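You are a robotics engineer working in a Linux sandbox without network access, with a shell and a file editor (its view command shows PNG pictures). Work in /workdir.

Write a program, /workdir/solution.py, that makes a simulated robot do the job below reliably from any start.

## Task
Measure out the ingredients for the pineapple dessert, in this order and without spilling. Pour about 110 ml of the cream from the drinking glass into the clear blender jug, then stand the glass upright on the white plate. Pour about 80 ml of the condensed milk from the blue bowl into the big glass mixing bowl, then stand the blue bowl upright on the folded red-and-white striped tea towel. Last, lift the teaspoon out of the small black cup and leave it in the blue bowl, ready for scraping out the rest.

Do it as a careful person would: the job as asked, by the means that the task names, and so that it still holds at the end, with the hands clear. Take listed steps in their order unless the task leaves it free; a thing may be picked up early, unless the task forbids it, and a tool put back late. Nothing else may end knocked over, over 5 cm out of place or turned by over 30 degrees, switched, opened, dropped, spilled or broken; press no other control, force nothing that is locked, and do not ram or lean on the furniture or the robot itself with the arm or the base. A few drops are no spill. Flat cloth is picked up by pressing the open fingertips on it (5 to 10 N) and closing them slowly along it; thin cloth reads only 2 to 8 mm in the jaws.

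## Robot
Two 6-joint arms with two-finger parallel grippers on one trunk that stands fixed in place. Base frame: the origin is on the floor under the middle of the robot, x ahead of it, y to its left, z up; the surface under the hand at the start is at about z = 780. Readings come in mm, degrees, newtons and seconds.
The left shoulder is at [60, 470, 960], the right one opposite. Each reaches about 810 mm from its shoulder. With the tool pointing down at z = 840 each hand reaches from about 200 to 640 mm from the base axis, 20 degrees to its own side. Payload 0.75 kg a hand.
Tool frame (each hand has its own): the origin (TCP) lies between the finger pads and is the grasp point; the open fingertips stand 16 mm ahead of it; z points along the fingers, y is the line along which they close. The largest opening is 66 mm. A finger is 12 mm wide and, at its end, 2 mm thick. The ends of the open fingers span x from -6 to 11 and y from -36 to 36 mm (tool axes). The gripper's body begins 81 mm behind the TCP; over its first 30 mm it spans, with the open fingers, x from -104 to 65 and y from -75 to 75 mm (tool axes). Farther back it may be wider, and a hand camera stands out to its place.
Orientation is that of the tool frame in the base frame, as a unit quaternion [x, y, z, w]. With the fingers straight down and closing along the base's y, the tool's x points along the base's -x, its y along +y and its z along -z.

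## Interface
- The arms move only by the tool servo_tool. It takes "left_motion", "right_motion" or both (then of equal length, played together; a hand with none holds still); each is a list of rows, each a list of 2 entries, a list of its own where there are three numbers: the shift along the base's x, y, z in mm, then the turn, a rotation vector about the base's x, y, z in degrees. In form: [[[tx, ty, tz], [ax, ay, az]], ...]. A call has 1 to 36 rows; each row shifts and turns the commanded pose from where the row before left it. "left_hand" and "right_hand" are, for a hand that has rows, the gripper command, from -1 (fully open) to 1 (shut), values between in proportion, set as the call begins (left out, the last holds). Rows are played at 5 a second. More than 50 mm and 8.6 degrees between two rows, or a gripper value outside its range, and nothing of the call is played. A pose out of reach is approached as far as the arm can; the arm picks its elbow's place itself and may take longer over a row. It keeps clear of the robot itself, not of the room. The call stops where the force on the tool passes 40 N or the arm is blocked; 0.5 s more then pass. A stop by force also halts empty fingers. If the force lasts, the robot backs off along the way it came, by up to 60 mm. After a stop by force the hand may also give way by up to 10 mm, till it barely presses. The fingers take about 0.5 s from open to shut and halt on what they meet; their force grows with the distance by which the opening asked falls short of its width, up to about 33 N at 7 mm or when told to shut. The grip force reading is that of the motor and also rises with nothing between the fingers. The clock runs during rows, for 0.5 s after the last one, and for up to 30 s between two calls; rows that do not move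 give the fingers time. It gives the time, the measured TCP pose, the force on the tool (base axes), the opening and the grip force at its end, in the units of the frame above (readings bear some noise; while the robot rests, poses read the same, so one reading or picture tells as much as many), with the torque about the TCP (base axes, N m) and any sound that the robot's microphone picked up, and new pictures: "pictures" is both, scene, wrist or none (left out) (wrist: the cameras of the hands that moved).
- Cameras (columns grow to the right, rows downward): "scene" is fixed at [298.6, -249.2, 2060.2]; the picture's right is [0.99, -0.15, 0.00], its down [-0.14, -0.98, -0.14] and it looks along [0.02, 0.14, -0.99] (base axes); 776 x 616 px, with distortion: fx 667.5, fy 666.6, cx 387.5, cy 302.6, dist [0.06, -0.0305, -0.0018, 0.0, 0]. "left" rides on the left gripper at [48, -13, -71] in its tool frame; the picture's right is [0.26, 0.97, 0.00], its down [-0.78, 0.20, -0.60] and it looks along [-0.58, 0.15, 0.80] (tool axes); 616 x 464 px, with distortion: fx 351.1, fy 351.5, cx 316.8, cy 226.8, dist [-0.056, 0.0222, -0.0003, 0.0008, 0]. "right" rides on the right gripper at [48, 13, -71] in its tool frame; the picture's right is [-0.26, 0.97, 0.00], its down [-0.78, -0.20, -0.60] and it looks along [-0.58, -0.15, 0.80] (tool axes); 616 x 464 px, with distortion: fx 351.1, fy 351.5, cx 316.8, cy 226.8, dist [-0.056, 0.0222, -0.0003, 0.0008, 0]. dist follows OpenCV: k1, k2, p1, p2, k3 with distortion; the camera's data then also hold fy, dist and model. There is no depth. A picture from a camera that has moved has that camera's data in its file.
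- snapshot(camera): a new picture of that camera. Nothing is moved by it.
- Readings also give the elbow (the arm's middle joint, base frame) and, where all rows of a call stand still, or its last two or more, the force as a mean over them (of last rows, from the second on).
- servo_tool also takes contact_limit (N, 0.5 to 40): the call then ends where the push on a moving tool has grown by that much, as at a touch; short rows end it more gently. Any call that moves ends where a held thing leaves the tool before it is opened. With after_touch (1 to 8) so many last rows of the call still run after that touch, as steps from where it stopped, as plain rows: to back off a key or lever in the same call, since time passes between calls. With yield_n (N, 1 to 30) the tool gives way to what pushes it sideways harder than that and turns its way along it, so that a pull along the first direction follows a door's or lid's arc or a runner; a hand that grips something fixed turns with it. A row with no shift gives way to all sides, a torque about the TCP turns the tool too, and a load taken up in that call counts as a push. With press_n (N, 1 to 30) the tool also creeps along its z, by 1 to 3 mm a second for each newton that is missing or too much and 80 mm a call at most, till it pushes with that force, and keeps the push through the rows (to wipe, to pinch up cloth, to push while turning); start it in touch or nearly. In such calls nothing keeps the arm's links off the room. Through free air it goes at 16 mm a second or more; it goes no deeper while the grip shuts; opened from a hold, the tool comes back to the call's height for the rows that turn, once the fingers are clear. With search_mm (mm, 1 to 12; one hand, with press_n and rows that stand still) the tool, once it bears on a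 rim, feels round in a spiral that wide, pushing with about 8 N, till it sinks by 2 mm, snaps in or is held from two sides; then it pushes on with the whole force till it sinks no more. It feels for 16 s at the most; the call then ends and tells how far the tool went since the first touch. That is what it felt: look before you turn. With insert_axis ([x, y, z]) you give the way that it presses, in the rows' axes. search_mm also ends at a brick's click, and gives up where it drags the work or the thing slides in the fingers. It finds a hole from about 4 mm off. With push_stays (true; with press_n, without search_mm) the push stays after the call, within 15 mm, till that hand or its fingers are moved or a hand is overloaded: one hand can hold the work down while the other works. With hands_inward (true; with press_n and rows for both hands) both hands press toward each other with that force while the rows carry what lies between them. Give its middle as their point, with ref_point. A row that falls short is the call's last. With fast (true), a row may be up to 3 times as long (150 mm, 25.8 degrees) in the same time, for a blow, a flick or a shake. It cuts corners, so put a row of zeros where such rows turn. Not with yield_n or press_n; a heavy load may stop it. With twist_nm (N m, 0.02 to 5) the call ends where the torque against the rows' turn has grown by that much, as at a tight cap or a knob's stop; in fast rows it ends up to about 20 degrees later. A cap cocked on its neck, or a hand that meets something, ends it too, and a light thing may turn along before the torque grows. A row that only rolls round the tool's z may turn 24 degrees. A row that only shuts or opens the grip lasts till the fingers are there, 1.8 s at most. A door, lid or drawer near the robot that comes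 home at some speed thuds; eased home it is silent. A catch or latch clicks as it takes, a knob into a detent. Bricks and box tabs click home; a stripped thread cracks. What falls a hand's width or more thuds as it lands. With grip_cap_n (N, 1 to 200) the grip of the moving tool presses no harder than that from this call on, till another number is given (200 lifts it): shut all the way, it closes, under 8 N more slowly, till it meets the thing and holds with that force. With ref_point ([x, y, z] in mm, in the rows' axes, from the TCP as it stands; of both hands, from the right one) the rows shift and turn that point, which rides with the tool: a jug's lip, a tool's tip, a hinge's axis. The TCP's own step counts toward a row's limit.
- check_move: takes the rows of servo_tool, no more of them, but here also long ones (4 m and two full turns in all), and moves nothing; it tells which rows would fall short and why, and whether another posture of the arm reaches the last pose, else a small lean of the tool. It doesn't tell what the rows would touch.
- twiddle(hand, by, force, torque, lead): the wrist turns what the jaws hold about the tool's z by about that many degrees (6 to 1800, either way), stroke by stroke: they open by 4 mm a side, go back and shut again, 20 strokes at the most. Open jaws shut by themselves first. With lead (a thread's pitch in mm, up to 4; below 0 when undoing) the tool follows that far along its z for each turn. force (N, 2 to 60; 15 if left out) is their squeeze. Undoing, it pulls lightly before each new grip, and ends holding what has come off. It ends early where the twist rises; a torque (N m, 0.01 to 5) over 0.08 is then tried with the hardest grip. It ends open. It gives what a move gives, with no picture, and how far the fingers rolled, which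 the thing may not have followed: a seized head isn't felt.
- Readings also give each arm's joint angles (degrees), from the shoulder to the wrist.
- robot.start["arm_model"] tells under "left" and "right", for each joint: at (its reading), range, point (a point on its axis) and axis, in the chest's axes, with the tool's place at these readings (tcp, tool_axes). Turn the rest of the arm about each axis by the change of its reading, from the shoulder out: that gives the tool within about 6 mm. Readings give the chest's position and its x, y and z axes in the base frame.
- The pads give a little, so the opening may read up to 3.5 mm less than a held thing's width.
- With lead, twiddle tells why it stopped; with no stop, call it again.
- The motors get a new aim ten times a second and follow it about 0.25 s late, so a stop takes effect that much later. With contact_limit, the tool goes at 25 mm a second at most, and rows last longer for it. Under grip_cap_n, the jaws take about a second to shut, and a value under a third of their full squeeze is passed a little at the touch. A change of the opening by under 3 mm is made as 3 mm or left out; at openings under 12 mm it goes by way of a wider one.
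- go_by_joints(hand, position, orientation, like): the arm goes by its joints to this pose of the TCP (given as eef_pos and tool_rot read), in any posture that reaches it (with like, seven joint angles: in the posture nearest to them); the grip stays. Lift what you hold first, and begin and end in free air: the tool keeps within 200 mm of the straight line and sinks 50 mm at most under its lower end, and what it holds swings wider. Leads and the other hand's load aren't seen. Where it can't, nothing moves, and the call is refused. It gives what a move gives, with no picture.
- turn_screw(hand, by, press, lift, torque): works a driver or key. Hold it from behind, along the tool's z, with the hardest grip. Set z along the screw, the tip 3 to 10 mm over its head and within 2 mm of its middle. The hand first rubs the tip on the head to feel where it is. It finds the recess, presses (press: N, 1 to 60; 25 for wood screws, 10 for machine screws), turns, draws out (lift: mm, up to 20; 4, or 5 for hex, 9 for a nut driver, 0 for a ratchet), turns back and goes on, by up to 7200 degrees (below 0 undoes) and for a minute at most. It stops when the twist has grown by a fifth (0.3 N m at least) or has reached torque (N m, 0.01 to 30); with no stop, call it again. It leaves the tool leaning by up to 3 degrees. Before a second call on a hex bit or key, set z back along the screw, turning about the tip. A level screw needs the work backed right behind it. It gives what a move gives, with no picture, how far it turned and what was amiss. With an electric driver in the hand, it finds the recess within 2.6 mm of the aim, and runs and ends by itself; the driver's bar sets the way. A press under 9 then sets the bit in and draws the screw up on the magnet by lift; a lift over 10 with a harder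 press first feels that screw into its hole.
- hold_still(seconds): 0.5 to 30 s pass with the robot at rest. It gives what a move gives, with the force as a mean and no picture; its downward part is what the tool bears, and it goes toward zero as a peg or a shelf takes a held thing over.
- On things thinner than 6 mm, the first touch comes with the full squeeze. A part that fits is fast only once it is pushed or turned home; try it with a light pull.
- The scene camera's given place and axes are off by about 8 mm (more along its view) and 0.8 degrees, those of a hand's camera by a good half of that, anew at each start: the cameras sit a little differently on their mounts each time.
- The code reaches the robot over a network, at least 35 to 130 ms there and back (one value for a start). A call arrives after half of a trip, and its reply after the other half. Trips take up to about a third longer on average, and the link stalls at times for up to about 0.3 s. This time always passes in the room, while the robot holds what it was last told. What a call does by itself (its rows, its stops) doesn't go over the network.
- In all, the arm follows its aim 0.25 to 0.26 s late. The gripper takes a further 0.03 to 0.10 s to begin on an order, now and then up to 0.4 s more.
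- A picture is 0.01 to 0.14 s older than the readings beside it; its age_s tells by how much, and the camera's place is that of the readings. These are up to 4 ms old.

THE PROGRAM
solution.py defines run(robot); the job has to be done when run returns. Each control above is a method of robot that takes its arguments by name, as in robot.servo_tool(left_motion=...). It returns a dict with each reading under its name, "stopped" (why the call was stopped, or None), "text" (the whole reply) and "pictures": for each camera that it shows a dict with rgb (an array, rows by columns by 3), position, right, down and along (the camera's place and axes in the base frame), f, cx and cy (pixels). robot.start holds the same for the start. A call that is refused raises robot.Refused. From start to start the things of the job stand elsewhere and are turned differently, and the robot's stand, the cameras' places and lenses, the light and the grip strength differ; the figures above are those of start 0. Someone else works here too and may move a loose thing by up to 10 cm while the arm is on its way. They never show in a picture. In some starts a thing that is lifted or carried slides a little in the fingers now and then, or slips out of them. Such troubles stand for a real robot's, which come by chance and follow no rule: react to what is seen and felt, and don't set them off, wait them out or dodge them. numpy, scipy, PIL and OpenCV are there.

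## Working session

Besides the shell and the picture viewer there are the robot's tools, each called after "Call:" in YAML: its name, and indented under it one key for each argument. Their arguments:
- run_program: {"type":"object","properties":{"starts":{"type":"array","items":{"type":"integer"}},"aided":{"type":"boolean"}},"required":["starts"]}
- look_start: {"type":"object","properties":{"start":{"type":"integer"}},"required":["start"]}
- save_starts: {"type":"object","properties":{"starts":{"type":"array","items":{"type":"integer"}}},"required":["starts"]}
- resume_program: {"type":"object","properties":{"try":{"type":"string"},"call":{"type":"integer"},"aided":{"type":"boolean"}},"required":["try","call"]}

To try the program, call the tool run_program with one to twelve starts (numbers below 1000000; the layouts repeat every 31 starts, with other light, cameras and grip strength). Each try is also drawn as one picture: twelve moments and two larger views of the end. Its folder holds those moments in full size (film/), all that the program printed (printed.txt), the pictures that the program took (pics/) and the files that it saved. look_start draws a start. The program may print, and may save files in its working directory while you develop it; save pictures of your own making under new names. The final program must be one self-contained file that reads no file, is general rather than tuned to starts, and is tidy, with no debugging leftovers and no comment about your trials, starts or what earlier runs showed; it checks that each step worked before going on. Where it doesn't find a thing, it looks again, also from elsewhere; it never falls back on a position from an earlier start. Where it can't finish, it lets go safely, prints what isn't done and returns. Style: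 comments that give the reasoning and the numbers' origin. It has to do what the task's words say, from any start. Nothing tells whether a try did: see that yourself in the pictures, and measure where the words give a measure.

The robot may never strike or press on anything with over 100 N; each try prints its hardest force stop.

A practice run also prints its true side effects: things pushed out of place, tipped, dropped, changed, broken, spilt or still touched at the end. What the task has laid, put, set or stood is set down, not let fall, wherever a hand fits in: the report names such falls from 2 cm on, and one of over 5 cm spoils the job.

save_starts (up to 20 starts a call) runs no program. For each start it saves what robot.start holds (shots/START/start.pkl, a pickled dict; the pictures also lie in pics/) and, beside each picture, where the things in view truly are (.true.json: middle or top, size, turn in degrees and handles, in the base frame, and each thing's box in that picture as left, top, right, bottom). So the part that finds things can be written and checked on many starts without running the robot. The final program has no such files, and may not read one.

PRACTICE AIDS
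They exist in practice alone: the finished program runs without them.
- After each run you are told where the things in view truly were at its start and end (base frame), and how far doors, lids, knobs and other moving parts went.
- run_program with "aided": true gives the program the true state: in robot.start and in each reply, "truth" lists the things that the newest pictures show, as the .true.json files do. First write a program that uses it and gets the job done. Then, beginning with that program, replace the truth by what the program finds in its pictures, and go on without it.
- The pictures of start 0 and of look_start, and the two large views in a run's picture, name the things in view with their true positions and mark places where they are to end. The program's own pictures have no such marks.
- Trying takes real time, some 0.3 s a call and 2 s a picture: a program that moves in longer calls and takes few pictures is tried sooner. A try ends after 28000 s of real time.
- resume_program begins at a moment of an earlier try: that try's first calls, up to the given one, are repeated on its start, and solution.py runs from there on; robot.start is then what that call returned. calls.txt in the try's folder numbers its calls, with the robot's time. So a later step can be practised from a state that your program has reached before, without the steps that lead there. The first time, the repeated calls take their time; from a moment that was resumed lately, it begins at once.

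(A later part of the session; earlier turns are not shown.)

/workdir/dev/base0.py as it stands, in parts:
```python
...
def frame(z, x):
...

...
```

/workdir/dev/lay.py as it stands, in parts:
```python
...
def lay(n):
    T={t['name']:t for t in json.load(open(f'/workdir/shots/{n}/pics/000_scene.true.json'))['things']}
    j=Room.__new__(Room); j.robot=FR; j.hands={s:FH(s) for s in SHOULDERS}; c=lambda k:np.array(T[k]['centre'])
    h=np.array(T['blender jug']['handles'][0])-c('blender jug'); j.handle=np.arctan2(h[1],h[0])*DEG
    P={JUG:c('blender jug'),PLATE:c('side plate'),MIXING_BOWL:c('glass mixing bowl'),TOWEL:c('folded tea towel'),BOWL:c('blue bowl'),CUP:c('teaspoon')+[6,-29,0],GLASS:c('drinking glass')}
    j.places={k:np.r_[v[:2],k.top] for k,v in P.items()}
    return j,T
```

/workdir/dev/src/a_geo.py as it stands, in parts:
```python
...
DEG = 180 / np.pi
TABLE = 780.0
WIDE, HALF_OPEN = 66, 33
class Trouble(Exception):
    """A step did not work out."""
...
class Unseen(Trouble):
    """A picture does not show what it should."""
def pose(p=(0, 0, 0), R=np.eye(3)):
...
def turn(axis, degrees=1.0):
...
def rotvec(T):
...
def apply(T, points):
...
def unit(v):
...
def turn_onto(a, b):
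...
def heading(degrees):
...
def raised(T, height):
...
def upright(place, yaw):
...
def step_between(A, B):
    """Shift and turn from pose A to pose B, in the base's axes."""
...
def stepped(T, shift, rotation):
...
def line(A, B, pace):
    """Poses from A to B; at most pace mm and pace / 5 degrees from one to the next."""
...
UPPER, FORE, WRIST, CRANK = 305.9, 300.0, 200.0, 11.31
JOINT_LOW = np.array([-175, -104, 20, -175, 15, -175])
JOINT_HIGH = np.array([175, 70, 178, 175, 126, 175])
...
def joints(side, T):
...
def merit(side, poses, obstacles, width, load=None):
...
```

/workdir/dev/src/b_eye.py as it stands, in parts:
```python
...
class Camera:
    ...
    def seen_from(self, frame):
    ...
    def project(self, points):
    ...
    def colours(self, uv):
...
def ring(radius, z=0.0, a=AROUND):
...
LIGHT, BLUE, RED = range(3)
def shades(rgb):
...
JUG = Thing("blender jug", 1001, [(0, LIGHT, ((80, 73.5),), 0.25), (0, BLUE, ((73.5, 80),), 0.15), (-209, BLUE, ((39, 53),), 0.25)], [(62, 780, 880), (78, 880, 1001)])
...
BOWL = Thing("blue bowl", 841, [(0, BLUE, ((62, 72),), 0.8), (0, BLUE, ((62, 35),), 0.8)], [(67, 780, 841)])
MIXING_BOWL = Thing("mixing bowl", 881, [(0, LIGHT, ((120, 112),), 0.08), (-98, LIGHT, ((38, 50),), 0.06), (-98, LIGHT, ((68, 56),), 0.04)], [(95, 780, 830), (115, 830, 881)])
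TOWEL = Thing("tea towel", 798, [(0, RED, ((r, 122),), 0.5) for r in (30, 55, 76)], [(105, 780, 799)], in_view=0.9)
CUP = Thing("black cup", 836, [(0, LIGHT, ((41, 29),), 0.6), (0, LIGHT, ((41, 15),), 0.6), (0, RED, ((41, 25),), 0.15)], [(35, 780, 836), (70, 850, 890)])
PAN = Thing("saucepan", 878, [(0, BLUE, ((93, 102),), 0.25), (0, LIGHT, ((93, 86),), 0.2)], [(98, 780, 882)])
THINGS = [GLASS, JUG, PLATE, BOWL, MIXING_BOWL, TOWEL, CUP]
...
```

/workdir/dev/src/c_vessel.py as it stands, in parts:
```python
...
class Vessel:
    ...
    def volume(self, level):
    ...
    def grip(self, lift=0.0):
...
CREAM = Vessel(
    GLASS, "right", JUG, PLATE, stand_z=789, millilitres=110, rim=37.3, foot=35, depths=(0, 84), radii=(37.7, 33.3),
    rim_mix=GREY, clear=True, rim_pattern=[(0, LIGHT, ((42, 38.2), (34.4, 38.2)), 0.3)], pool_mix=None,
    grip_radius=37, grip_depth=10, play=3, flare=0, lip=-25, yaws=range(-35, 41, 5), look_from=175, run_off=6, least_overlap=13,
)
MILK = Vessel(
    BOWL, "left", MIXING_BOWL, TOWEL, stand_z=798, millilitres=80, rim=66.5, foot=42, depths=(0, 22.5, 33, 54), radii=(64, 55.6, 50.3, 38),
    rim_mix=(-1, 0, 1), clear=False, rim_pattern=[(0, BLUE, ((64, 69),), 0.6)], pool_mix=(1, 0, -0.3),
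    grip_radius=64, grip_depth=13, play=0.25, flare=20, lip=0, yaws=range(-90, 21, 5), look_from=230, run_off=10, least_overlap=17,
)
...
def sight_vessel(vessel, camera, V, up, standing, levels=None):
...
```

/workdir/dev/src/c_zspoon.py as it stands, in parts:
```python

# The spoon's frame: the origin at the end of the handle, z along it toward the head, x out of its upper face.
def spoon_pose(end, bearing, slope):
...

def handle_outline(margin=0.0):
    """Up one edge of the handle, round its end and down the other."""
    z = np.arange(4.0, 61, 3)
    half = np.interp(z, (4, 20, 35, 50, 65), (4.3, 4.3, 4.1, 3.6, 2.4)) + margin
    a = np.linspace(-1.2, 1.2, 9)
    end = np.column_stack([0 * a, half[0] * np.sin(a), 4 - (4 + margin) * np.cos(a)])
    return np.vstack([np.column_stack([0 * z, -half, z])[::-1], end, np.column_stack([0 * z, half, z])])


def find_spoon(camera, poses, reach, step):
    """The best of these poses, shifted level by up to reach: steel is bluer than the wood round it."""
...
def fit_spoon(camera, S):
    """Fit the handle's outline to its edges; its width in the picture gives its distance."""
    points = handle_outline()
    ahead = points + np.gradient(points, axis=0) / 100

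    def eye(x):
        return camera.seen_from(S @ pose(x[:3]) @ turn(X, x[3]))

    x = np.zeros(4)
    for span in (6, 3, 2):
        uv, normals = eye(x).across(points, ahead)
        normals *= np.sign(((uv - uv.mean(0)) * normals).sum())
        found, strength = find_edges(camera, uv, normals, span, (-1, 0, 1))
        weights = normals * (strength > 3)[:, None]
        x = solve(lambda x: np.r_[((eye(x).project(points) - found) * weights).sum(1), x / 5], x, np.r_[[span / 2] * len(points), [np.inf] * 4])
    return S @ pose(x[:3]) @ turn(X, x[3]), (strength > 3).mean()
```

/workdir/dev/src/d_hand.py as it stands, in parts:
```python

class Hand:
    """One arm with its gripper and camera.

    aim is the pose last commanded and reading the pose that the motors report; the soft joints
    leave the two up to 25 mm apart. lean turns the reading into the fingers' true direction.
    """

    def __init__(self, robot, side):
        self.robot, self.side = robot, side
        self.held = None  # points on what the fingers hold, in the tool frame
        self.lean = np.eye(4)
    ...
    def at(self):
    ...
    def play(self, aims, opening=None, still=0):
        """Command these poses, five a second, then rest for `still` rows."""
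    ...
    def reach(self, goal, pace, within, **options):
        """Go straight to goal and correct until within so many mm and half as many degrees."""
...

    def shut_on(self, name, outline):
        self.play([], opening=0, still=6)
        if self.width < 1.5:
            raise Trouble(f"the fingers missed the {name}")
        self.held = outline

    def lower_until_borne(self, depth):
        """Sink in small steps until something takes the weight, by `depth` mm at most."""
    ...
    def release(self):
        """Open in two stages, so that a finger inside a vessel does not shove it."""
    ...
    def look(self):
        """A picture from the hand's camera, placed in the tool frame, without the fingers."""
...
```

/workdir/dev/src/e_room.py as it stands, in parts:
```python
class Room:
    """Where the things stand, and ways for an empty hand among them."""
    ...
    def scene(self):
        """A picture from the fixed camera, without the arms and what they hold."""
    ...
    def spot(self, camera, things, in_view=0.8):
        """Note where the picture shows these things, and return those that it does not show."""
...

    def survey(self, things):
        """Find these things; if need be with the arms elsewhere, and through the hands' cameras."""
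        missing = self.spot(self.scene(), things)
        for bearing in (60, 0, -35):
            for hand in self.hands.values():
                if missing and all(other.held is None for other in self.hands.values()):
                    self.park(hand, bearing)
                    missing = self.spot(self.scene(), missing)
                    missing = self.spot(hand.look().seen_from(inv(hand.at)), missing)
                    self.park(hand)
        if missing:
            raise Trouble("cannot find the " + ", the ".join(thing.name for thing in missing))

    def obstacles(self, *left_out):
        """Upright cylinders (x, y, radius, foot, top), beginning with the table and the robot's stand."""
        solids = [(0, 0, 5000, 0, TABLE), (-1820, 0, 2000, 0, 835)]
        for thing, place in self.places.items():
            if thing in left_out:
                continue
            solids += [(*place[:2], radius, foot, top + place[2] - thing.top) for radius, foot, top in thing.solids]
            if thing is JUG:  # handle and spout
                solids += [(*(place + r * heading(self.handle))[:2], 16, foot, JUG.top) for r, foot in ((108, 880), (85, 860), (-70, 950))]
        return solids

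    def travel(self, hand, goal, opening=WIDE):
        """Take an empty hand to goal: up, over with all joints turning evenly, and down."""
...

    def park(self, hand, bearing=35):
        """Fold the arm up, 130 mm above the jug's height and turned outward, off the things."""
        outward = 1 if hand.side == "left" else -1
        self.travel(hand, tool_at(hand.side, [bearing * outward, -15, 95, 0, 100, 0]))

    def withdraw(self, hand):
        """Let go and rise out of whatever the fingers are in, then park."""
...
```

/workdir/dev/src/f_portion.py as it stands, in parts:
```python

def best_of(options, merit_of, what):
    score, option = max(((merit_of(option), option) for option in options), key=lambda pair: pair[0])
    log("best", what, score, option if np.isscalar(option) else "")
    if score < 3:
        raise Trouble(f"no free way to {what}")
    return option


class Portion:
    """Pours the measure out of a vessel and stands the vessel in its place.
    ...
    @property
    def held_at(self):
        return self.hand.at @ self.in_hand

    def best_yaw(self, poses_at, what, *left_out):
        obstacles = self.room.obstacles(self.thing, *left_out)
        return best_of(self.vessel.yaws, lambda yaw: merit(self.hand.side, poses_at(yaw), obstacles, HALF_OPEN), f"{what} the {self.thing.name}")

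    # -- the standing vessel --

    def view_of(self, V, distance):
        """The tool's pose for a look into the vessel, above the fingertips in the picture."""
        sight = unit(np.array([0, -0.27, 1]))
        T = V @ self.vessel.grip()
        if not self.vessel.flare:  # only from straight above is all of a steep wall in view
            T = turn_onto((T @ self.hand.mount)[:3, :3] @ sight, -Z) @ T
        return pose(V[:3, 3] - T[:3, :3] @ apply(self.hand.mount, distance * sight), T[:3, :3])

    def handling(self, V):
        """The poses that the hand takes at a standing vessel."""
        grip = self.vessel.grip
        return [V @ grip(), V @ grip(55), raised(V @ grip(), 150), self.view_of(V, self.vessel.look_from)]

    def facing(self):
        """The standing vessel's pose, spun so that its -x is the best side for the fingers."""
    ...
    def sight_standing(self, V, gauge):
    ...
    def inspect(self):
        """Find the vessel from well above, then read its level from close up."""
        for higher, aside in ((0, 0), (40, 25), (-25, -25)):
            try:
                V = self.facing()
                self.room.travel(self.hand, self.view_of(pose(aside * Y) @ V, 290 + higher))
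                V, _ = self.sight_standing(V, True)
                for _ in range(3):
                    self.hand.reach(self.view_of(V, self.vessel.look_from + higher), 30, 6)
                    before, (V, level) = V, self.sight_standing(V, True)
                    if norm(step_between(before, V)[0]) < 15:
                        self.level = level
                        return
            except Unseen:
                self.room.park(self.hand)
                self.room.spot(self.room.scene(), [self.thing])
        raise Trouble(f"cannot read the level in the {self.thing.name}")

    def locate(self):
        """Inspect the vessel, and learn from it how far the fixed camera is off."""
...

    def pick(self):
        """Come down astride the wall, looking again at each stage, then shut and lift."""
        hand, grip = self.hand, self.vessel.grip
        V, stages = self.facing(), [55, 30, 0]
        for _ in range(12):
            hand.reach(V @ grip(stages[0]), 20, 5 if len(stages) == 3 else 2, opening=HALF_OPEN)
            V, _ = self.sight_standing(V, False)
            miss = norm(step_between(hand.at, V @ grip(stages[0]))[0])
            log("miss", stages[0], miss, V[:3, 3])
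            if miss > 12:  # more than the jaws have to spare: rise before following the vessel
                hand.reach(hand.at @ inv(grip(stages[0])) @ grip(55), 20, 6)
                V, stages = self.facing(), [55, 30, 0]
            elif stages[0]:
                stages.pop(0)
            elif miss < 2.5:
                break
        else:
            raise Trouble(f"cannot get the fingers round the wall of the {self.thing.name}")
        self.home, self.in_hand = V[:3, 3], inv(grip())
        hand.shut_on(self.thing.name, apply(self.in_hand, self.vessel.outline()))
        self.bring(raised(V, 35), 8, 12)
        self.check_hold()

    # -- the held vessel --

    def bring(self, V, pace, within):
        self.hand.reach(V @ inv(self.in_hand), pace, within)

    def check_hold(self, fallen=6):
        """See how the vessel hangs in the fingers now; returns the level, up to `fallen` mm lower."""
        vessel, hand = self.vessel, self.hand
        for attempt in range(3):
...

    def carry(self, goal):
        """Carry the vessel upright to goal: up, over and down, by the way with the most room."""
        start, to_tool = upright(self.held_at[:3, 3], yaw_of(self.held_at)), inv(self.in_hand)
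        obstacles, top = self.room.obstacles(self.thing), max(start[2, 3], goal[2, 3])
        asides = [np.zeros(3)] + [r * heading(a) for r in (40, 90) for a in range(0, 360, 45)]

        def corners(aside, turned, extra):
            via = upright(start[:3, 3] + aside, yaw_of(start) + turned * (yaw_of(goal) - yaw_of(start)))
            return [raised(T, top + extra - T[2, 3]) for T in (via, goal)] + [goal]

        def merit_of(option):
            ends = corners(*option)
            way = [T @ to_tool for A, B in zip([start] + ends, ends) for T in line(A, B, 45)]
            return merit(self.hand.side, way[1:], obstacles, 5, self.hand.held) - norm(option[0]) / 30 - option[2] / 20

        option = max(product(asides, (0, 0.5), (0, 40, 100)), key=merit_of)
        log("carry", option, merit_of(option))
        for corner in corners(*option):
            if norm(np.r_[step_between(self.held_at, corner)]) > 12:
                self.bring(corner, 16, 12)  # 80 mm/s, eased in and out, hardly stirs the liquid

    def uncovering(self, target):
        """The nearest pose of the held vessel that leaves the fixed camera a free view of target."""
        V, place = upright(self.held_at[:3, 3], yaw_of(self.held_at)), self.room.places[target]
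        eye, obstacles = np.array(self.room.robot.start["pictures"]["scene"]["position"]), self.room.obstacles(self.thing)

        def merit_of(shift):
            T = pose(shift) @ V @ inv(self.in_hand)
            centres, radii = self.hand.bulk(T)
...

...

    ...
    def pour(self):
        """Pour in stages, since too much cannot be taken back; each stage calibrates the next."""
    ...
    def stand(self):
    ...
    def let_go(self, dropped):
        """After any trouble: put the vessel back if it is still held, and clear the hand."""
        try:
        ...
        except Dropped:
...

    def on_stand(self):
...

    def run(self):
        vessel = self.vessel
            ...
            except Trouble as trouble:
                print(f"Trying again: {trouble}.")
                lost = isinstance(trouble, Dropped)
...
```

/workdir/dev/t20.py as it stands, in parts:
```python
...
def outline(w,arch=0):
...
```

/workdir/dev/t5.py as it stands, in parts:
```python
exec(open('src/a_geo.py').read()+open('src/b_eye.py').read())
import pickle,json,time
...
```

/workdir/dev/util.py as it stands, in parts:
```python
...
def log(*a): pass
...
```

```bash
cd /workdir/dev; python3 - <<'EOF'
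def sub(p,a,b,n=1):
    s=open(p).read(); assert a in s,(p,a); open(p,'w').write(s.replace(a,b) if n==0 else s.replace(a,b,n))
def cut(p,a,b,new):
    s=open(p).read(); i=s.index(a); j=s.index(b,i) if b else len(s); open(p,'w').write(s[:i]+new+s[j:])
P='src/c_zspoon.py'
cut(P,"# The spoon's frame","def handle_outline",'''# The spoon's frame has its origin at the end of the handle, z along the handle toward the head, and
# x out of its upper face. The spoon is 140 mm long; BELLY is the point of the head that it rests on.
BELLY = np.array([-12, 0, 135])
SPOON = np.array([(0, 0, 50), (0, 0, 75), (0, 0, 100), (-5, 15, 120), (-5, -15, 120), BELLY])


def spoon_pose(belly, bearing, slope):
    """The spoon with its handle pointing along the heading `bearing` and rising by `slope`."""
    return upright(belly, bearing) @ turn(Y, -slope) @ pose(R=np.column_stack([Z, Y, -X])) @ pose(-BELLY)


''')
sub(P,"for span in (6, 3, 2):","for span in (12, 6, 3, 2):")
sub(P,"    return S @ pose(x[:3]) @ turn(X, x[3]), (strength > 3).mean()\n","    return S @ pose(x[:3]) @ turn(X, x[3])\n")
open(P,'a').write('''

def crosses_rim(camera):
    """Whether something breaks the blue rim for 4 degrees, as the handle does; camera in the bowl's frame."""
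    blue = shades(camera.colours(camera.project(ring(np.array([[62], [64], [66]]), a=np.arange(360) / DEG))))[BLUE].max(0)
    return ndimage.minimum_filter1d(blue < 0.4 * np.nanmedian(blue), 4, mode="wrap").any()
''')
sub('src/a_geo.py',"JOINT_LOW = np.array([-175, -104, 20,","JOINT_LOW = np.array([-175, -104, 33,")

P='src/d_hand.py'
sub(P,"    def shut_on(self",'''    def view(self, T, target, distance):
        """The pose, turned like T, that shows target just above the fingertips in the picture."""
        return pose(target - T[:3, :3] @ apply(self.mount, distance * SIGHT), T[:3, :3])

    def close_in(self, T, grip, sight, name):
        """Bring the open fingers round the thing at T in stages, looking again at each.

        grip(back) is the tool's pose in the thing's frame, that far short of the grip;
        sight(T) gives the thing's pose from a new picture. Returns its last pose.
        """
        # Half open, the jaws have 12 mm to spare on each side once they are astride.
        for back, slack in ((55, 25), (30, 12), (0, 12), (0, 9), (0, 7)):
            self.reach(T @ grip(back), 20, 5 if back > 30 else 2, opening=HALF_OPEN)
            T = sight(T)
            miss = norm(step_between(self.at, T @ grip(back))[0])
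            log("miss", back, miss, T[:3, 3])
            if miss > slack:
                raise Trouble(f"the {name} is no longer where it was")
            if not back and miss < 3:
                break
        return T

    def shut_on(self''')
sub(P,"\n\nclass Hand:","\n\nSIGHT = unit(np.array([0, -0.27, 1]))  # in a hand camera's axes, just clear of the fingertips\n\n\nclass Hand:")

P='src/e_room.py'
cut(P,"    def survey(self","    def obstacles(self",'''    def views(self):
        """Pictures to search: the fixed camera's first, then with an arm elsewhere and through its camera."""
        yield self.scene()
        if all(hand.held is None for hand in self.hands.values()):
            for bearing, hand in product((0, -35, 60), self.hands.values()):
                self.park(hand, bearing)
                cameras = self.scene(), hand.look().seen_from(inv(hand.at))
                self.park(hand)
                yield from cameras

    def survey(self, things):
        for camera in self.views():
            things = self.spot(camera, things)
            if not things:
                return
        raise Unseen("cannot find the " + ", the ".join(thing.name for thing in things))

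''')
sub(P,"    def park(self",'''    def carry(self, hand, goal, obstacles):
        """Take a loaded hand to goal in straight lines: up, over and down, by the way with the most room."""
        start, rotation = hand.at, step_between(hand.at, goal)[1]
        top = max(start[2, 3], goal[2, 3])

        def corners(aside, turned, extra):
            return [raised(T, top + extra - T[2, 3]) for T in (stepped(start, aside, turned * rotation), goal)] + [goal]

        def merit_of(option):
            ends = corners(*option)
            way = [T for A, B in zip([start] + ends, ends) for T in line(A, B, 45)]
            return merit(hand.side, way[1:], obstacles, hand.width, hand.held) - norm(option[0]) / 30 - option[2] / 20

        asides = [np.zeros(3)] + [r * heading(a) for r in (40, 90) for a in range(0, 360, 45)]
        option = max(product(asides, (0, 0.5), (0, 40, 100)), key=merit_of)
        log("carry", option, merit_of(option))
        for corner in corners(*option):
            if norm(np.r_[step_between(hand.at, corner)]) > 12:
                hand.reach(corner, 16, 12)  # 80 mm/s, eased in and out, hardly stirs a liquid

    def park(self''')

P='src/f_portion.py'
cut(P,"        sight = unit(","    def handling",'''        T = V @ self.vessel.grip()
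        if not self.vessel.flare:  # only from straight above is all of a steep wall in view
            T = turn_onto((T @ self.hand.mount)[:3, :3] @ SIGHT, -Z) @ T
        return self.hand.view(T, V[:3, 3], distance)

''')
sub(P,'"""The tool\'s pose for a look into the vessel, above the fingertips in the picture."""','"""The tool\'s pose for a look into the vessel."""')
cut(P,"    def pick(self","    # -- the held vessel",'''    def pick(self):
        hand, vessel, V = self.hand, self.vessel, self.facing()
        self.room.travel(hand, self.view_of(V, vessel.look_from))
        V = hand.close_in(V, vessel.grip, lambda V: self.sight_standing(V, False)[0], self.thing.name)
        self.home, self.in_hand = V[:3, 3], inv(vessel.grip())
        hand.shut_on(self.thing.name, apply(self.in_hand, vessel.outline()))
        # The vessel settles in the fingers as they take its weight: see how, and right it.
        self.bring(raised(V, 35), 8, 12)
        self.check_hold()
        self.bring(raised(V, 40), 8, 8)

''')
cut(P,"    def carry(self","    def uncovering",'''    def carry(self, V):
        self.room.carry(self.hand, V @ inv(self.in_hand), self.room.obstacles(self.thing))

''')
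cut(P,"    def run(self",None,'''    def take_stock(self, dropped):
        """Read the level of the standing vessel; the first reading sets how much is to stay in it."""
        vessel = self.vessel
        if self.keep is None:
            self.room.survey([self.thing, vessel.receiver, vessel.stand])
            self.locate()
            self.keep = vessel.volume(self.level) - vessel.millilitres
        else:
            short = self.short
            self.inspect()
            log("RESULT", self.thing.name, vessel.millilitres - short, vessel.millilitres - self.short)
            if dropped:  # what has splashed out in a fall is not in the receiver
                self.keep -= max(short - self.short, 0)

    def run(self):
        vessel, dropped = self.vessel, False
        for _ in range(ATTEMPTS):
            try:
                self.take_stock(dropped)
                dropped = False
                if self.short < 0.12 * vessel.millilitres and self.on_stand():
                    print(f"Poured {vessel.millilitres - self.short:.0f} ml from the {self.thing.name}.")
                    return
                self.pick()
                if self.short > 4.5:
                    self.pour()
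                self.stand()
            except Trouble as trouble:
                print(f"Trying again: {trouble}.")
                dropped = self.let_go(isinstance(trouble, Dropped)) or dropped
        raise Trouble(f"too many attempts with the {self.thing.name}")
''')
sub(P,"        self.room.spot(self.room.scene(), [self.thing])\n\n    def on_stand","        self.room.spot(self.room.scene(), [self.thing])\n        return dropped\n\n    def on_stand")
sub(P,'put the vessel back if it is still held, and clear the hand."""','put the vessel back if it is still held, and clear the hand; True if it fell."""')
sub(P,"\n\ndef best_of","\n\nATTEMPTS = 8\n\n\ndef best_of")
EOF
cat > src/g_spoon.py <<'EOF'


class Teaspoon:
    """Lifts the teaspoon out of the cup and leaves it in the blue bowl."""

    def __init__(self, room, bowl):
        self.room, self.bowl, self.hand = room, bowl, bowl.hand

    def obstacles(self):
        """As the room's, but the cup without the space kept for the spoon."""
        return self.room.obstacles(CUP) + [(*self.room.places[CUP][:2], *CUP.solids[0])]

    def find(self, fell_at):
        """The spoon's pose: leaning in the cup or, after a fall, perhaps lying on the table."""
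        self.room.survey([CUP])
        self.room.spot(self.room.scene(), [PAN, MIXING_BOWL, JUG])
        cup = self.room.places[CUP]
        for camera in self.room.views():
            # In the cup its head lies 16 mm beyond the middle and 51 mm below the rim.
            score, S = find_spoon(camera, [spoon_pose(cup - 16 * heading(b) - 51 * Z, b, 38) for b in range(0, 360, 4)], 12, 2)
            if score < 0.6 and fell_at is not None:
                score, S = find_spoon(camera, [spoon_pose(fell_at - 70 * heading(b), b, -4) for b in range(0, 360, 6)], 200, 3)
            log("find", score, S[:3, 3], -S[:3, 2] * DEG)
            if score >= 0.6:
                return S
        raise Unseen("cannot find the teaspoon")

    def sight(self, S, reach=20):
        camera = self.hand.look().seen_from(inv(self.hand.at))
        end = pose(S[:3, 3])
        score, S = find_spoon(camera, [end @ turn(Z, b) @ inv(end) @ S for b in range(-12, 13, 4)], reach, 1.5)
        if score < 0.55:
            raise Unseen("cannot make out the teaspoon")
        S = fit_spoon(camera, S)
        log("spoon", score, S[:3, 3], -S[:3, 2] * DEG, (inv(self.hand.at) @ S).tolist() if 0 else "")
        return S

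    def pick(self, S):
        """Pinch the handle by its edges and draw the spoon out; returns its pose in the tool frame."""
        hand, lying = self.hand, S[2, 3] < TABLE + 30
        if lying:  # from above, the fingertips 8 mm short of the table
            grips = [pose(30 * Z) @ turn(Y, -pitch) @ turn(Z, flip) @ pose(-22 * Z) for pitch in range(60, 121, 15) for flip in (0, 180)]
        else:  # steeper than the handle to clear the mixing bowl, and rolled about it where reach is short
            grips = [pose((-3, 0, 16)) @ turn(Z, roll) @ turn(Y, -pitch) for pitch in range(20, 41, 5) for roll in range(-30, 31, 10)]
        out = 80 * Z - 30 * S[:3, 2] * [1, 1, 0]  # up and a little back, so that the head leaves the cup's far wall

        def view(G):
            return hand.view(S @ G @ turn(Y, 15), apply(S, 20 * Z), 200)

        def merit_of(G):
            poses = [view(G), S @ G @ pose(-55 * Z), S @ G, pose(out) @ S @ G]
            return merit(hand.side, poses, self.obstacles(), HALF_OPEN) - 12 * abs(G[0, 1])

        G = best_of(grips, merit_of, "grip the teaspoon")
        log("grip", rotvec(G))
        self.room.travel(hand, view(G))
        S = hand.close_in(self.sight(S, 60), lambda back: G @ pose(-back * Z), self.sight, "teaspoon")
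        if lying:
            hand.lower_until_borne(25)
        in_hand = inv(hand.at) @ S
        hand.shut_on("teaspoon", apply(in_hand, SPOON))
        hand.reach(pose(out) @ hand.at, 10, 10)
        return in_hand

    def sight_bowl(self):
        """Note where the bowl stands now, and return the picture in the bowl's frame."""
        hand, camera = self.hand, self.hand.look()
        seen = sight_vessel(MILK, camera, inv(hand.at) @ pose(self.room.places[BOWL]), hand.up, True)
        log("standing", seen, apply(hand.at, seen.V[:3, 3]))
        if seen.rim_share < 0.25:
            raise Unseen("cannot make out the blue bowl")
        self.room.places[BOWL] = apply(hand.at, seen.V[:3, 3])
        return camera.seen_from(seen.V)

    def lay(self, in_hand):
        """Lay the head on the bowl's floor and the handle on its rim."""
        hand, room = self.hand, self.room

        def laid(bearing, slope):
            # 3 mm over the floor and 13 mm beyond its middle; at 28 degrees the handle just clears the rim.
            return spoon_pose(room.places[BOWL] - 13 * heading(bearing) - 51 * Z, bearing, slope) @ inv(in_hand)

        def merit_of(option):
            poses = [raised(laid(*option), height) for height in (0, 75)] + [laid(*option) @ pose(-50 * Z)]
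            return merit(hand.side, poses, room.obstacles(BOWL, TOWEL), 50) - option[1] + 28

        for _ in range(3):
            place, option = room.places[BOWL], best_of(product(range(0, 360, 10), (28, 32, 36)), merit_of, "lay down the teaspoon")
            log("lay", option)
            room.carry(hand, raised(laid(*option), 75), self.obstacles())
            self.sight_bowl()
            if norm(room.places[BOWL] - place) < 25:
                break
        for height in (40, 12):
            hand.reach(raised(laid(*option), height), 10, 4)
            with suppress(Unseen):  # close up, only the near half of the rim is in the picture
                self.sight_bowl()
        hand.reach(laid(*option), 6, 4)
        hand.release()
        hand.play([], opening=50, still=2)
        hand.reach(raised(hand.at @ pose(-50 * Z), 25), 10, 15)

    def in_bowl(self):
        self.room.travel(self.hand, self.bowl.view_of(self.bowl.facing(), MILK.look_from))
        return crosses_rim(self.sight_bowl())

    def run(self):
        hand, fell_at = self.hand, None
        for _ in range(ATTEMPTS):
            try:
                if hand.held is None:
                    if fell_at is not None and self.in_bowl():
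                        return self.room.park(hand)
                    self.room.park(hand)
                    in_hand = self.pick(self.find(fell_at))
                self.lay(in_hand)
            except Trouble as trouble:
                print(f"Trying again: {trouble}.")
                if isinstance(trouble, Dropped):
                    fell_at = np.r_[hand.at[:2, 3], TABLE]
                if hand.held is None:
                    self.room.withdraw(hand)
                else:
                    hand.reach(raised(hand.at, 40), 10, 15)
                    self.room.spot(self.room.scene(), [BOWL], BOWL.in_view)
            else:
                fell_at = np.r_[hand.at[:2, 3], TABLE]
        raise Trouble("too many attempts with the teaspoon")
EOF
cat > src/y_run.py <<'EOF'


def run(robot):
    room = Room(robot)
    cream, milk = Portion(room, CREAM), Portion(room, MILK)
    steps = [
        ("pouring the cream into the jug and standing the glass on the plate", cream),
        ("pouring the condensed milk into the mixing bowl and standing the blue bowl on the towel", milk),
        ("leaving the teaspoon in the blue bowl", Teaspoon(room, milk)),
    ]
    try:
        for hand in room.hands.values():
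            room.park(hand)
        room.survey(THINGS)
        room.spot(room.scene(), [PAN])
        while steps:
            steps[0][1].run()
            steps.pop(0)
        print("Done.")
    except (Trouble, robot.Refused) as trouble:
        print(f"Stopped: {trouble}.")
        for hand in room.hands.values():
            with suppress(Trouble):
                if hand.held is not None:
                    hand.lower_until_borne(350)
            with suppress(Trouble):
                room.withdraw(hand)
        for description, _ in steps:
            print(f"Not done: {description}.")
EOF
sed -i 's/, (inv(self.hand.at) @ S).tolist() if 0 else "")/)/' src/g_spoon.py
cat > t22.py <<'EOF'
from lay import *
import util
seen=set()
for n in range(31):
    room,T=lay(n); cup=room.places[CUP]; key=tuple(np.r_[cup,room.places[MIXING_BOWL],room.places[TOWEL]].round())
    if key in seen: continue
    seen.add(key); room.places[PAN]=np.r_[cup[:2]+[158,29],878]; room.places[BOWL]=room.places[TOWEL]*[1,1,0]+857*Z
    out=[]
    def lg(*a):
        if a[0]=='best': out.append('%s %.0f'%(a[1][:4],a[2]))
        if a[0]=='travel': out.append('tr %.0f'%a[1])
        if a[0] in('grip','lay'): out.append(str(a[1]))
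        if a[0]=='carry': out.append('carry %.0f %s'%(a[2],a[1][1:]))
    util.log=lg
    sp=Teaspoon(room,Portion(room,MILK)); h=sp.hand; sp.sight=lambda S,r=0:S; sp.sight_bowl=lambda:None
    h.shut_on=lambda n,o:(setattr(h,'held',o),setattr(h,'width',8),out.append('elbow %.0f'%joints('left',h.at)[2]))
    try: sp.lay(sp.pick(spoon_pose(cup-16*heading(104)-51*Z,104,38)))
    except Trouble as e: out.append('!!!!'+str(e))
    print(n,' | '.join(out))
EOF
python3 t22.py; python3 t16.py | grep -c '!!!'
```

```text
0 grip 22 | [  2.6 -29.9   9.8] | tr 72 | elbow 51 | lay  43 | (200, 32) | carry -158 (0, 0)
1 grip 29 | [  3.5 -39.9   9.6] | tr 75 | elbow 53 | lay  44 | (50, 32) | carry 26 (0.5, 0)
3 grip 35 | [ 10.5 -39.1  28.8] | tr 72 | elbow 58 | lay  43 | (30, 32) | carry 27 (0.5, 0)
7 grip 13 | [  0. -35.   0.] | tr 78 | elbow 50 | lay  47 | (80, 28) | carry 26 (0.5, 0)
9 grip 25 | [  2.6 -29.9   9.8] | tr 73 | elbow 51 | lay  43 | (200, 32) | carry -158 (0, 0)
11 grip 38 | [  3.1 -34.9   9.7] | tr 77 | elbow 58 | lay  44 | (210, 32) | carry -158 (0, 0)
12 grip 40 | [  0. -25.   0.] | tr 80 | elbow 61 | lay  44 | (180, 32) | carry -158 (0, 0)
14 grip 37 | [  0. -20.   0.] | tr 81 | elbow 56 | lay  44 | (180, 32) | carry -158 (0, 0)
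15 grip 38 | [  2.6 -29.9   9.8] | tr 78 | elbow 62 | lay  44 | (210, 32) | carry -158 (0, 0)
16 grip 13 | [  5.2 -29.7  19.5] | tr 66 | elbow 47 | lay  48 | (180, 28) | carry -158 (0, 0)
17 grip 37 | [  3.1 -34.9   9.7] | tr 77 | elbow 58 | lay  48 | (20, 28) | carry 26 (0, 40)
18 grip 31 | [  3.1 -34.9   9.7] | tr 77 | elbow 58 | lay  48 | (20, 28) | carry 26 (0, 40)
20 grip 38 | [  3.1 -34.9   9.7] | tr 77 | elbow 58 | lay  44 | (210, 32) | carry -158 (0, 0)
22 grip 37 | [  3.1 -34.9   9.7] | tr 77 | elbow 58 | lay  44 | (210, 32) | carry -158 (0, 0)
25 grip 35 | [  3.1 -34.9   9.7] | tr 77 | elbow 58 | lay  44 | (20, 32) | carry 26 (0, 0)
26 grip 37 | [  3.1 -34.9   9.7] | tr 77 | elbow 58 | lay  44 | (210, 32) | carry -158 (0, 0)
27 grip 37 | [  3.1 -34.9   9.7] | tr 77 | elbow 58 | lay  48 | (20, 28) | carry 26 (0, 40)
29 grip 37 | [  3.1 -34.9   9.7] | tr 77 | elbow 58 | lay  48 | (20, 28) | carry 26 (0, 40)
30 grip 37 | [  3.1 -34.9   9.7] | tr 77 | elbow 58 | lay  44 | (210, 32) | carry -158 (0, 0)
0
```

```bash
cd /workdir; ls; ls dev dev/src; wc -l dev/src/*; cat dev/build.sh
```

```text
dev
pics
runs
shots
solution.py
start0
dev:
base0.py
base1.py
bowl1.py
build.sh
c1.jpg
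c2.jpg
c3.jpg
cal.py
cams.py
crop.jpg
crop.py
eye.py
feas.py
feas2.py
feas3.py
feas4.py
feas5.py
feas6.py
fing.py
geo.py
kin.py
lay.py
m0.jpg
m12.jpg
m24.jpg
mont.py
old
prof.py
pv.py
s.jpg
s2.jpg
s3.jpg
sc1.pkl
sc1.py
sc2.py
sheet.py
simview.py
src
t1.py
t10.py
t11.py
t12.py
t13.py
t14.py
t15.py
t16.py
t17.py
t18.py
t19.py
t2.py
t20.py
t21.py
t22.py
t3.py
t4.py
t5.py
t6.py
t7.py
t8.py
t9.py
tr.py
tr.sh
util.py
v.py
vis0.py
x_cal.py
x_spoon1.py
zoom.py

dev/src:
a_geo.py
b_eye.py
c_vessel.py
c_zspoon.py
d_hand.py
e_room.py
f_portion.py
g_spoon.py
y_run.py
z_dbg.py
  171 dev/src/a_geo.py
  179 dev/src/b_eye.py
  166 dev/src/c_vessel.py
   59 dev/src/c_zspoon.py
  149 dev/src/d_hand.py
  115 dev/src/e_room.py
  319 dev/src/f_portion.py
  128 dev/src/g_spoon.py
   29 dev/src/y_run.py
   33 dev/src/z_dbg.py
 1348 total
#!/bin/bash
cd /workdir/dev; cat src/[a-y]_*.py $@ src/z_dbg.py > ../solution.py; python3 -c "import ast;ast.parse(open('../solution.py').read())"
```

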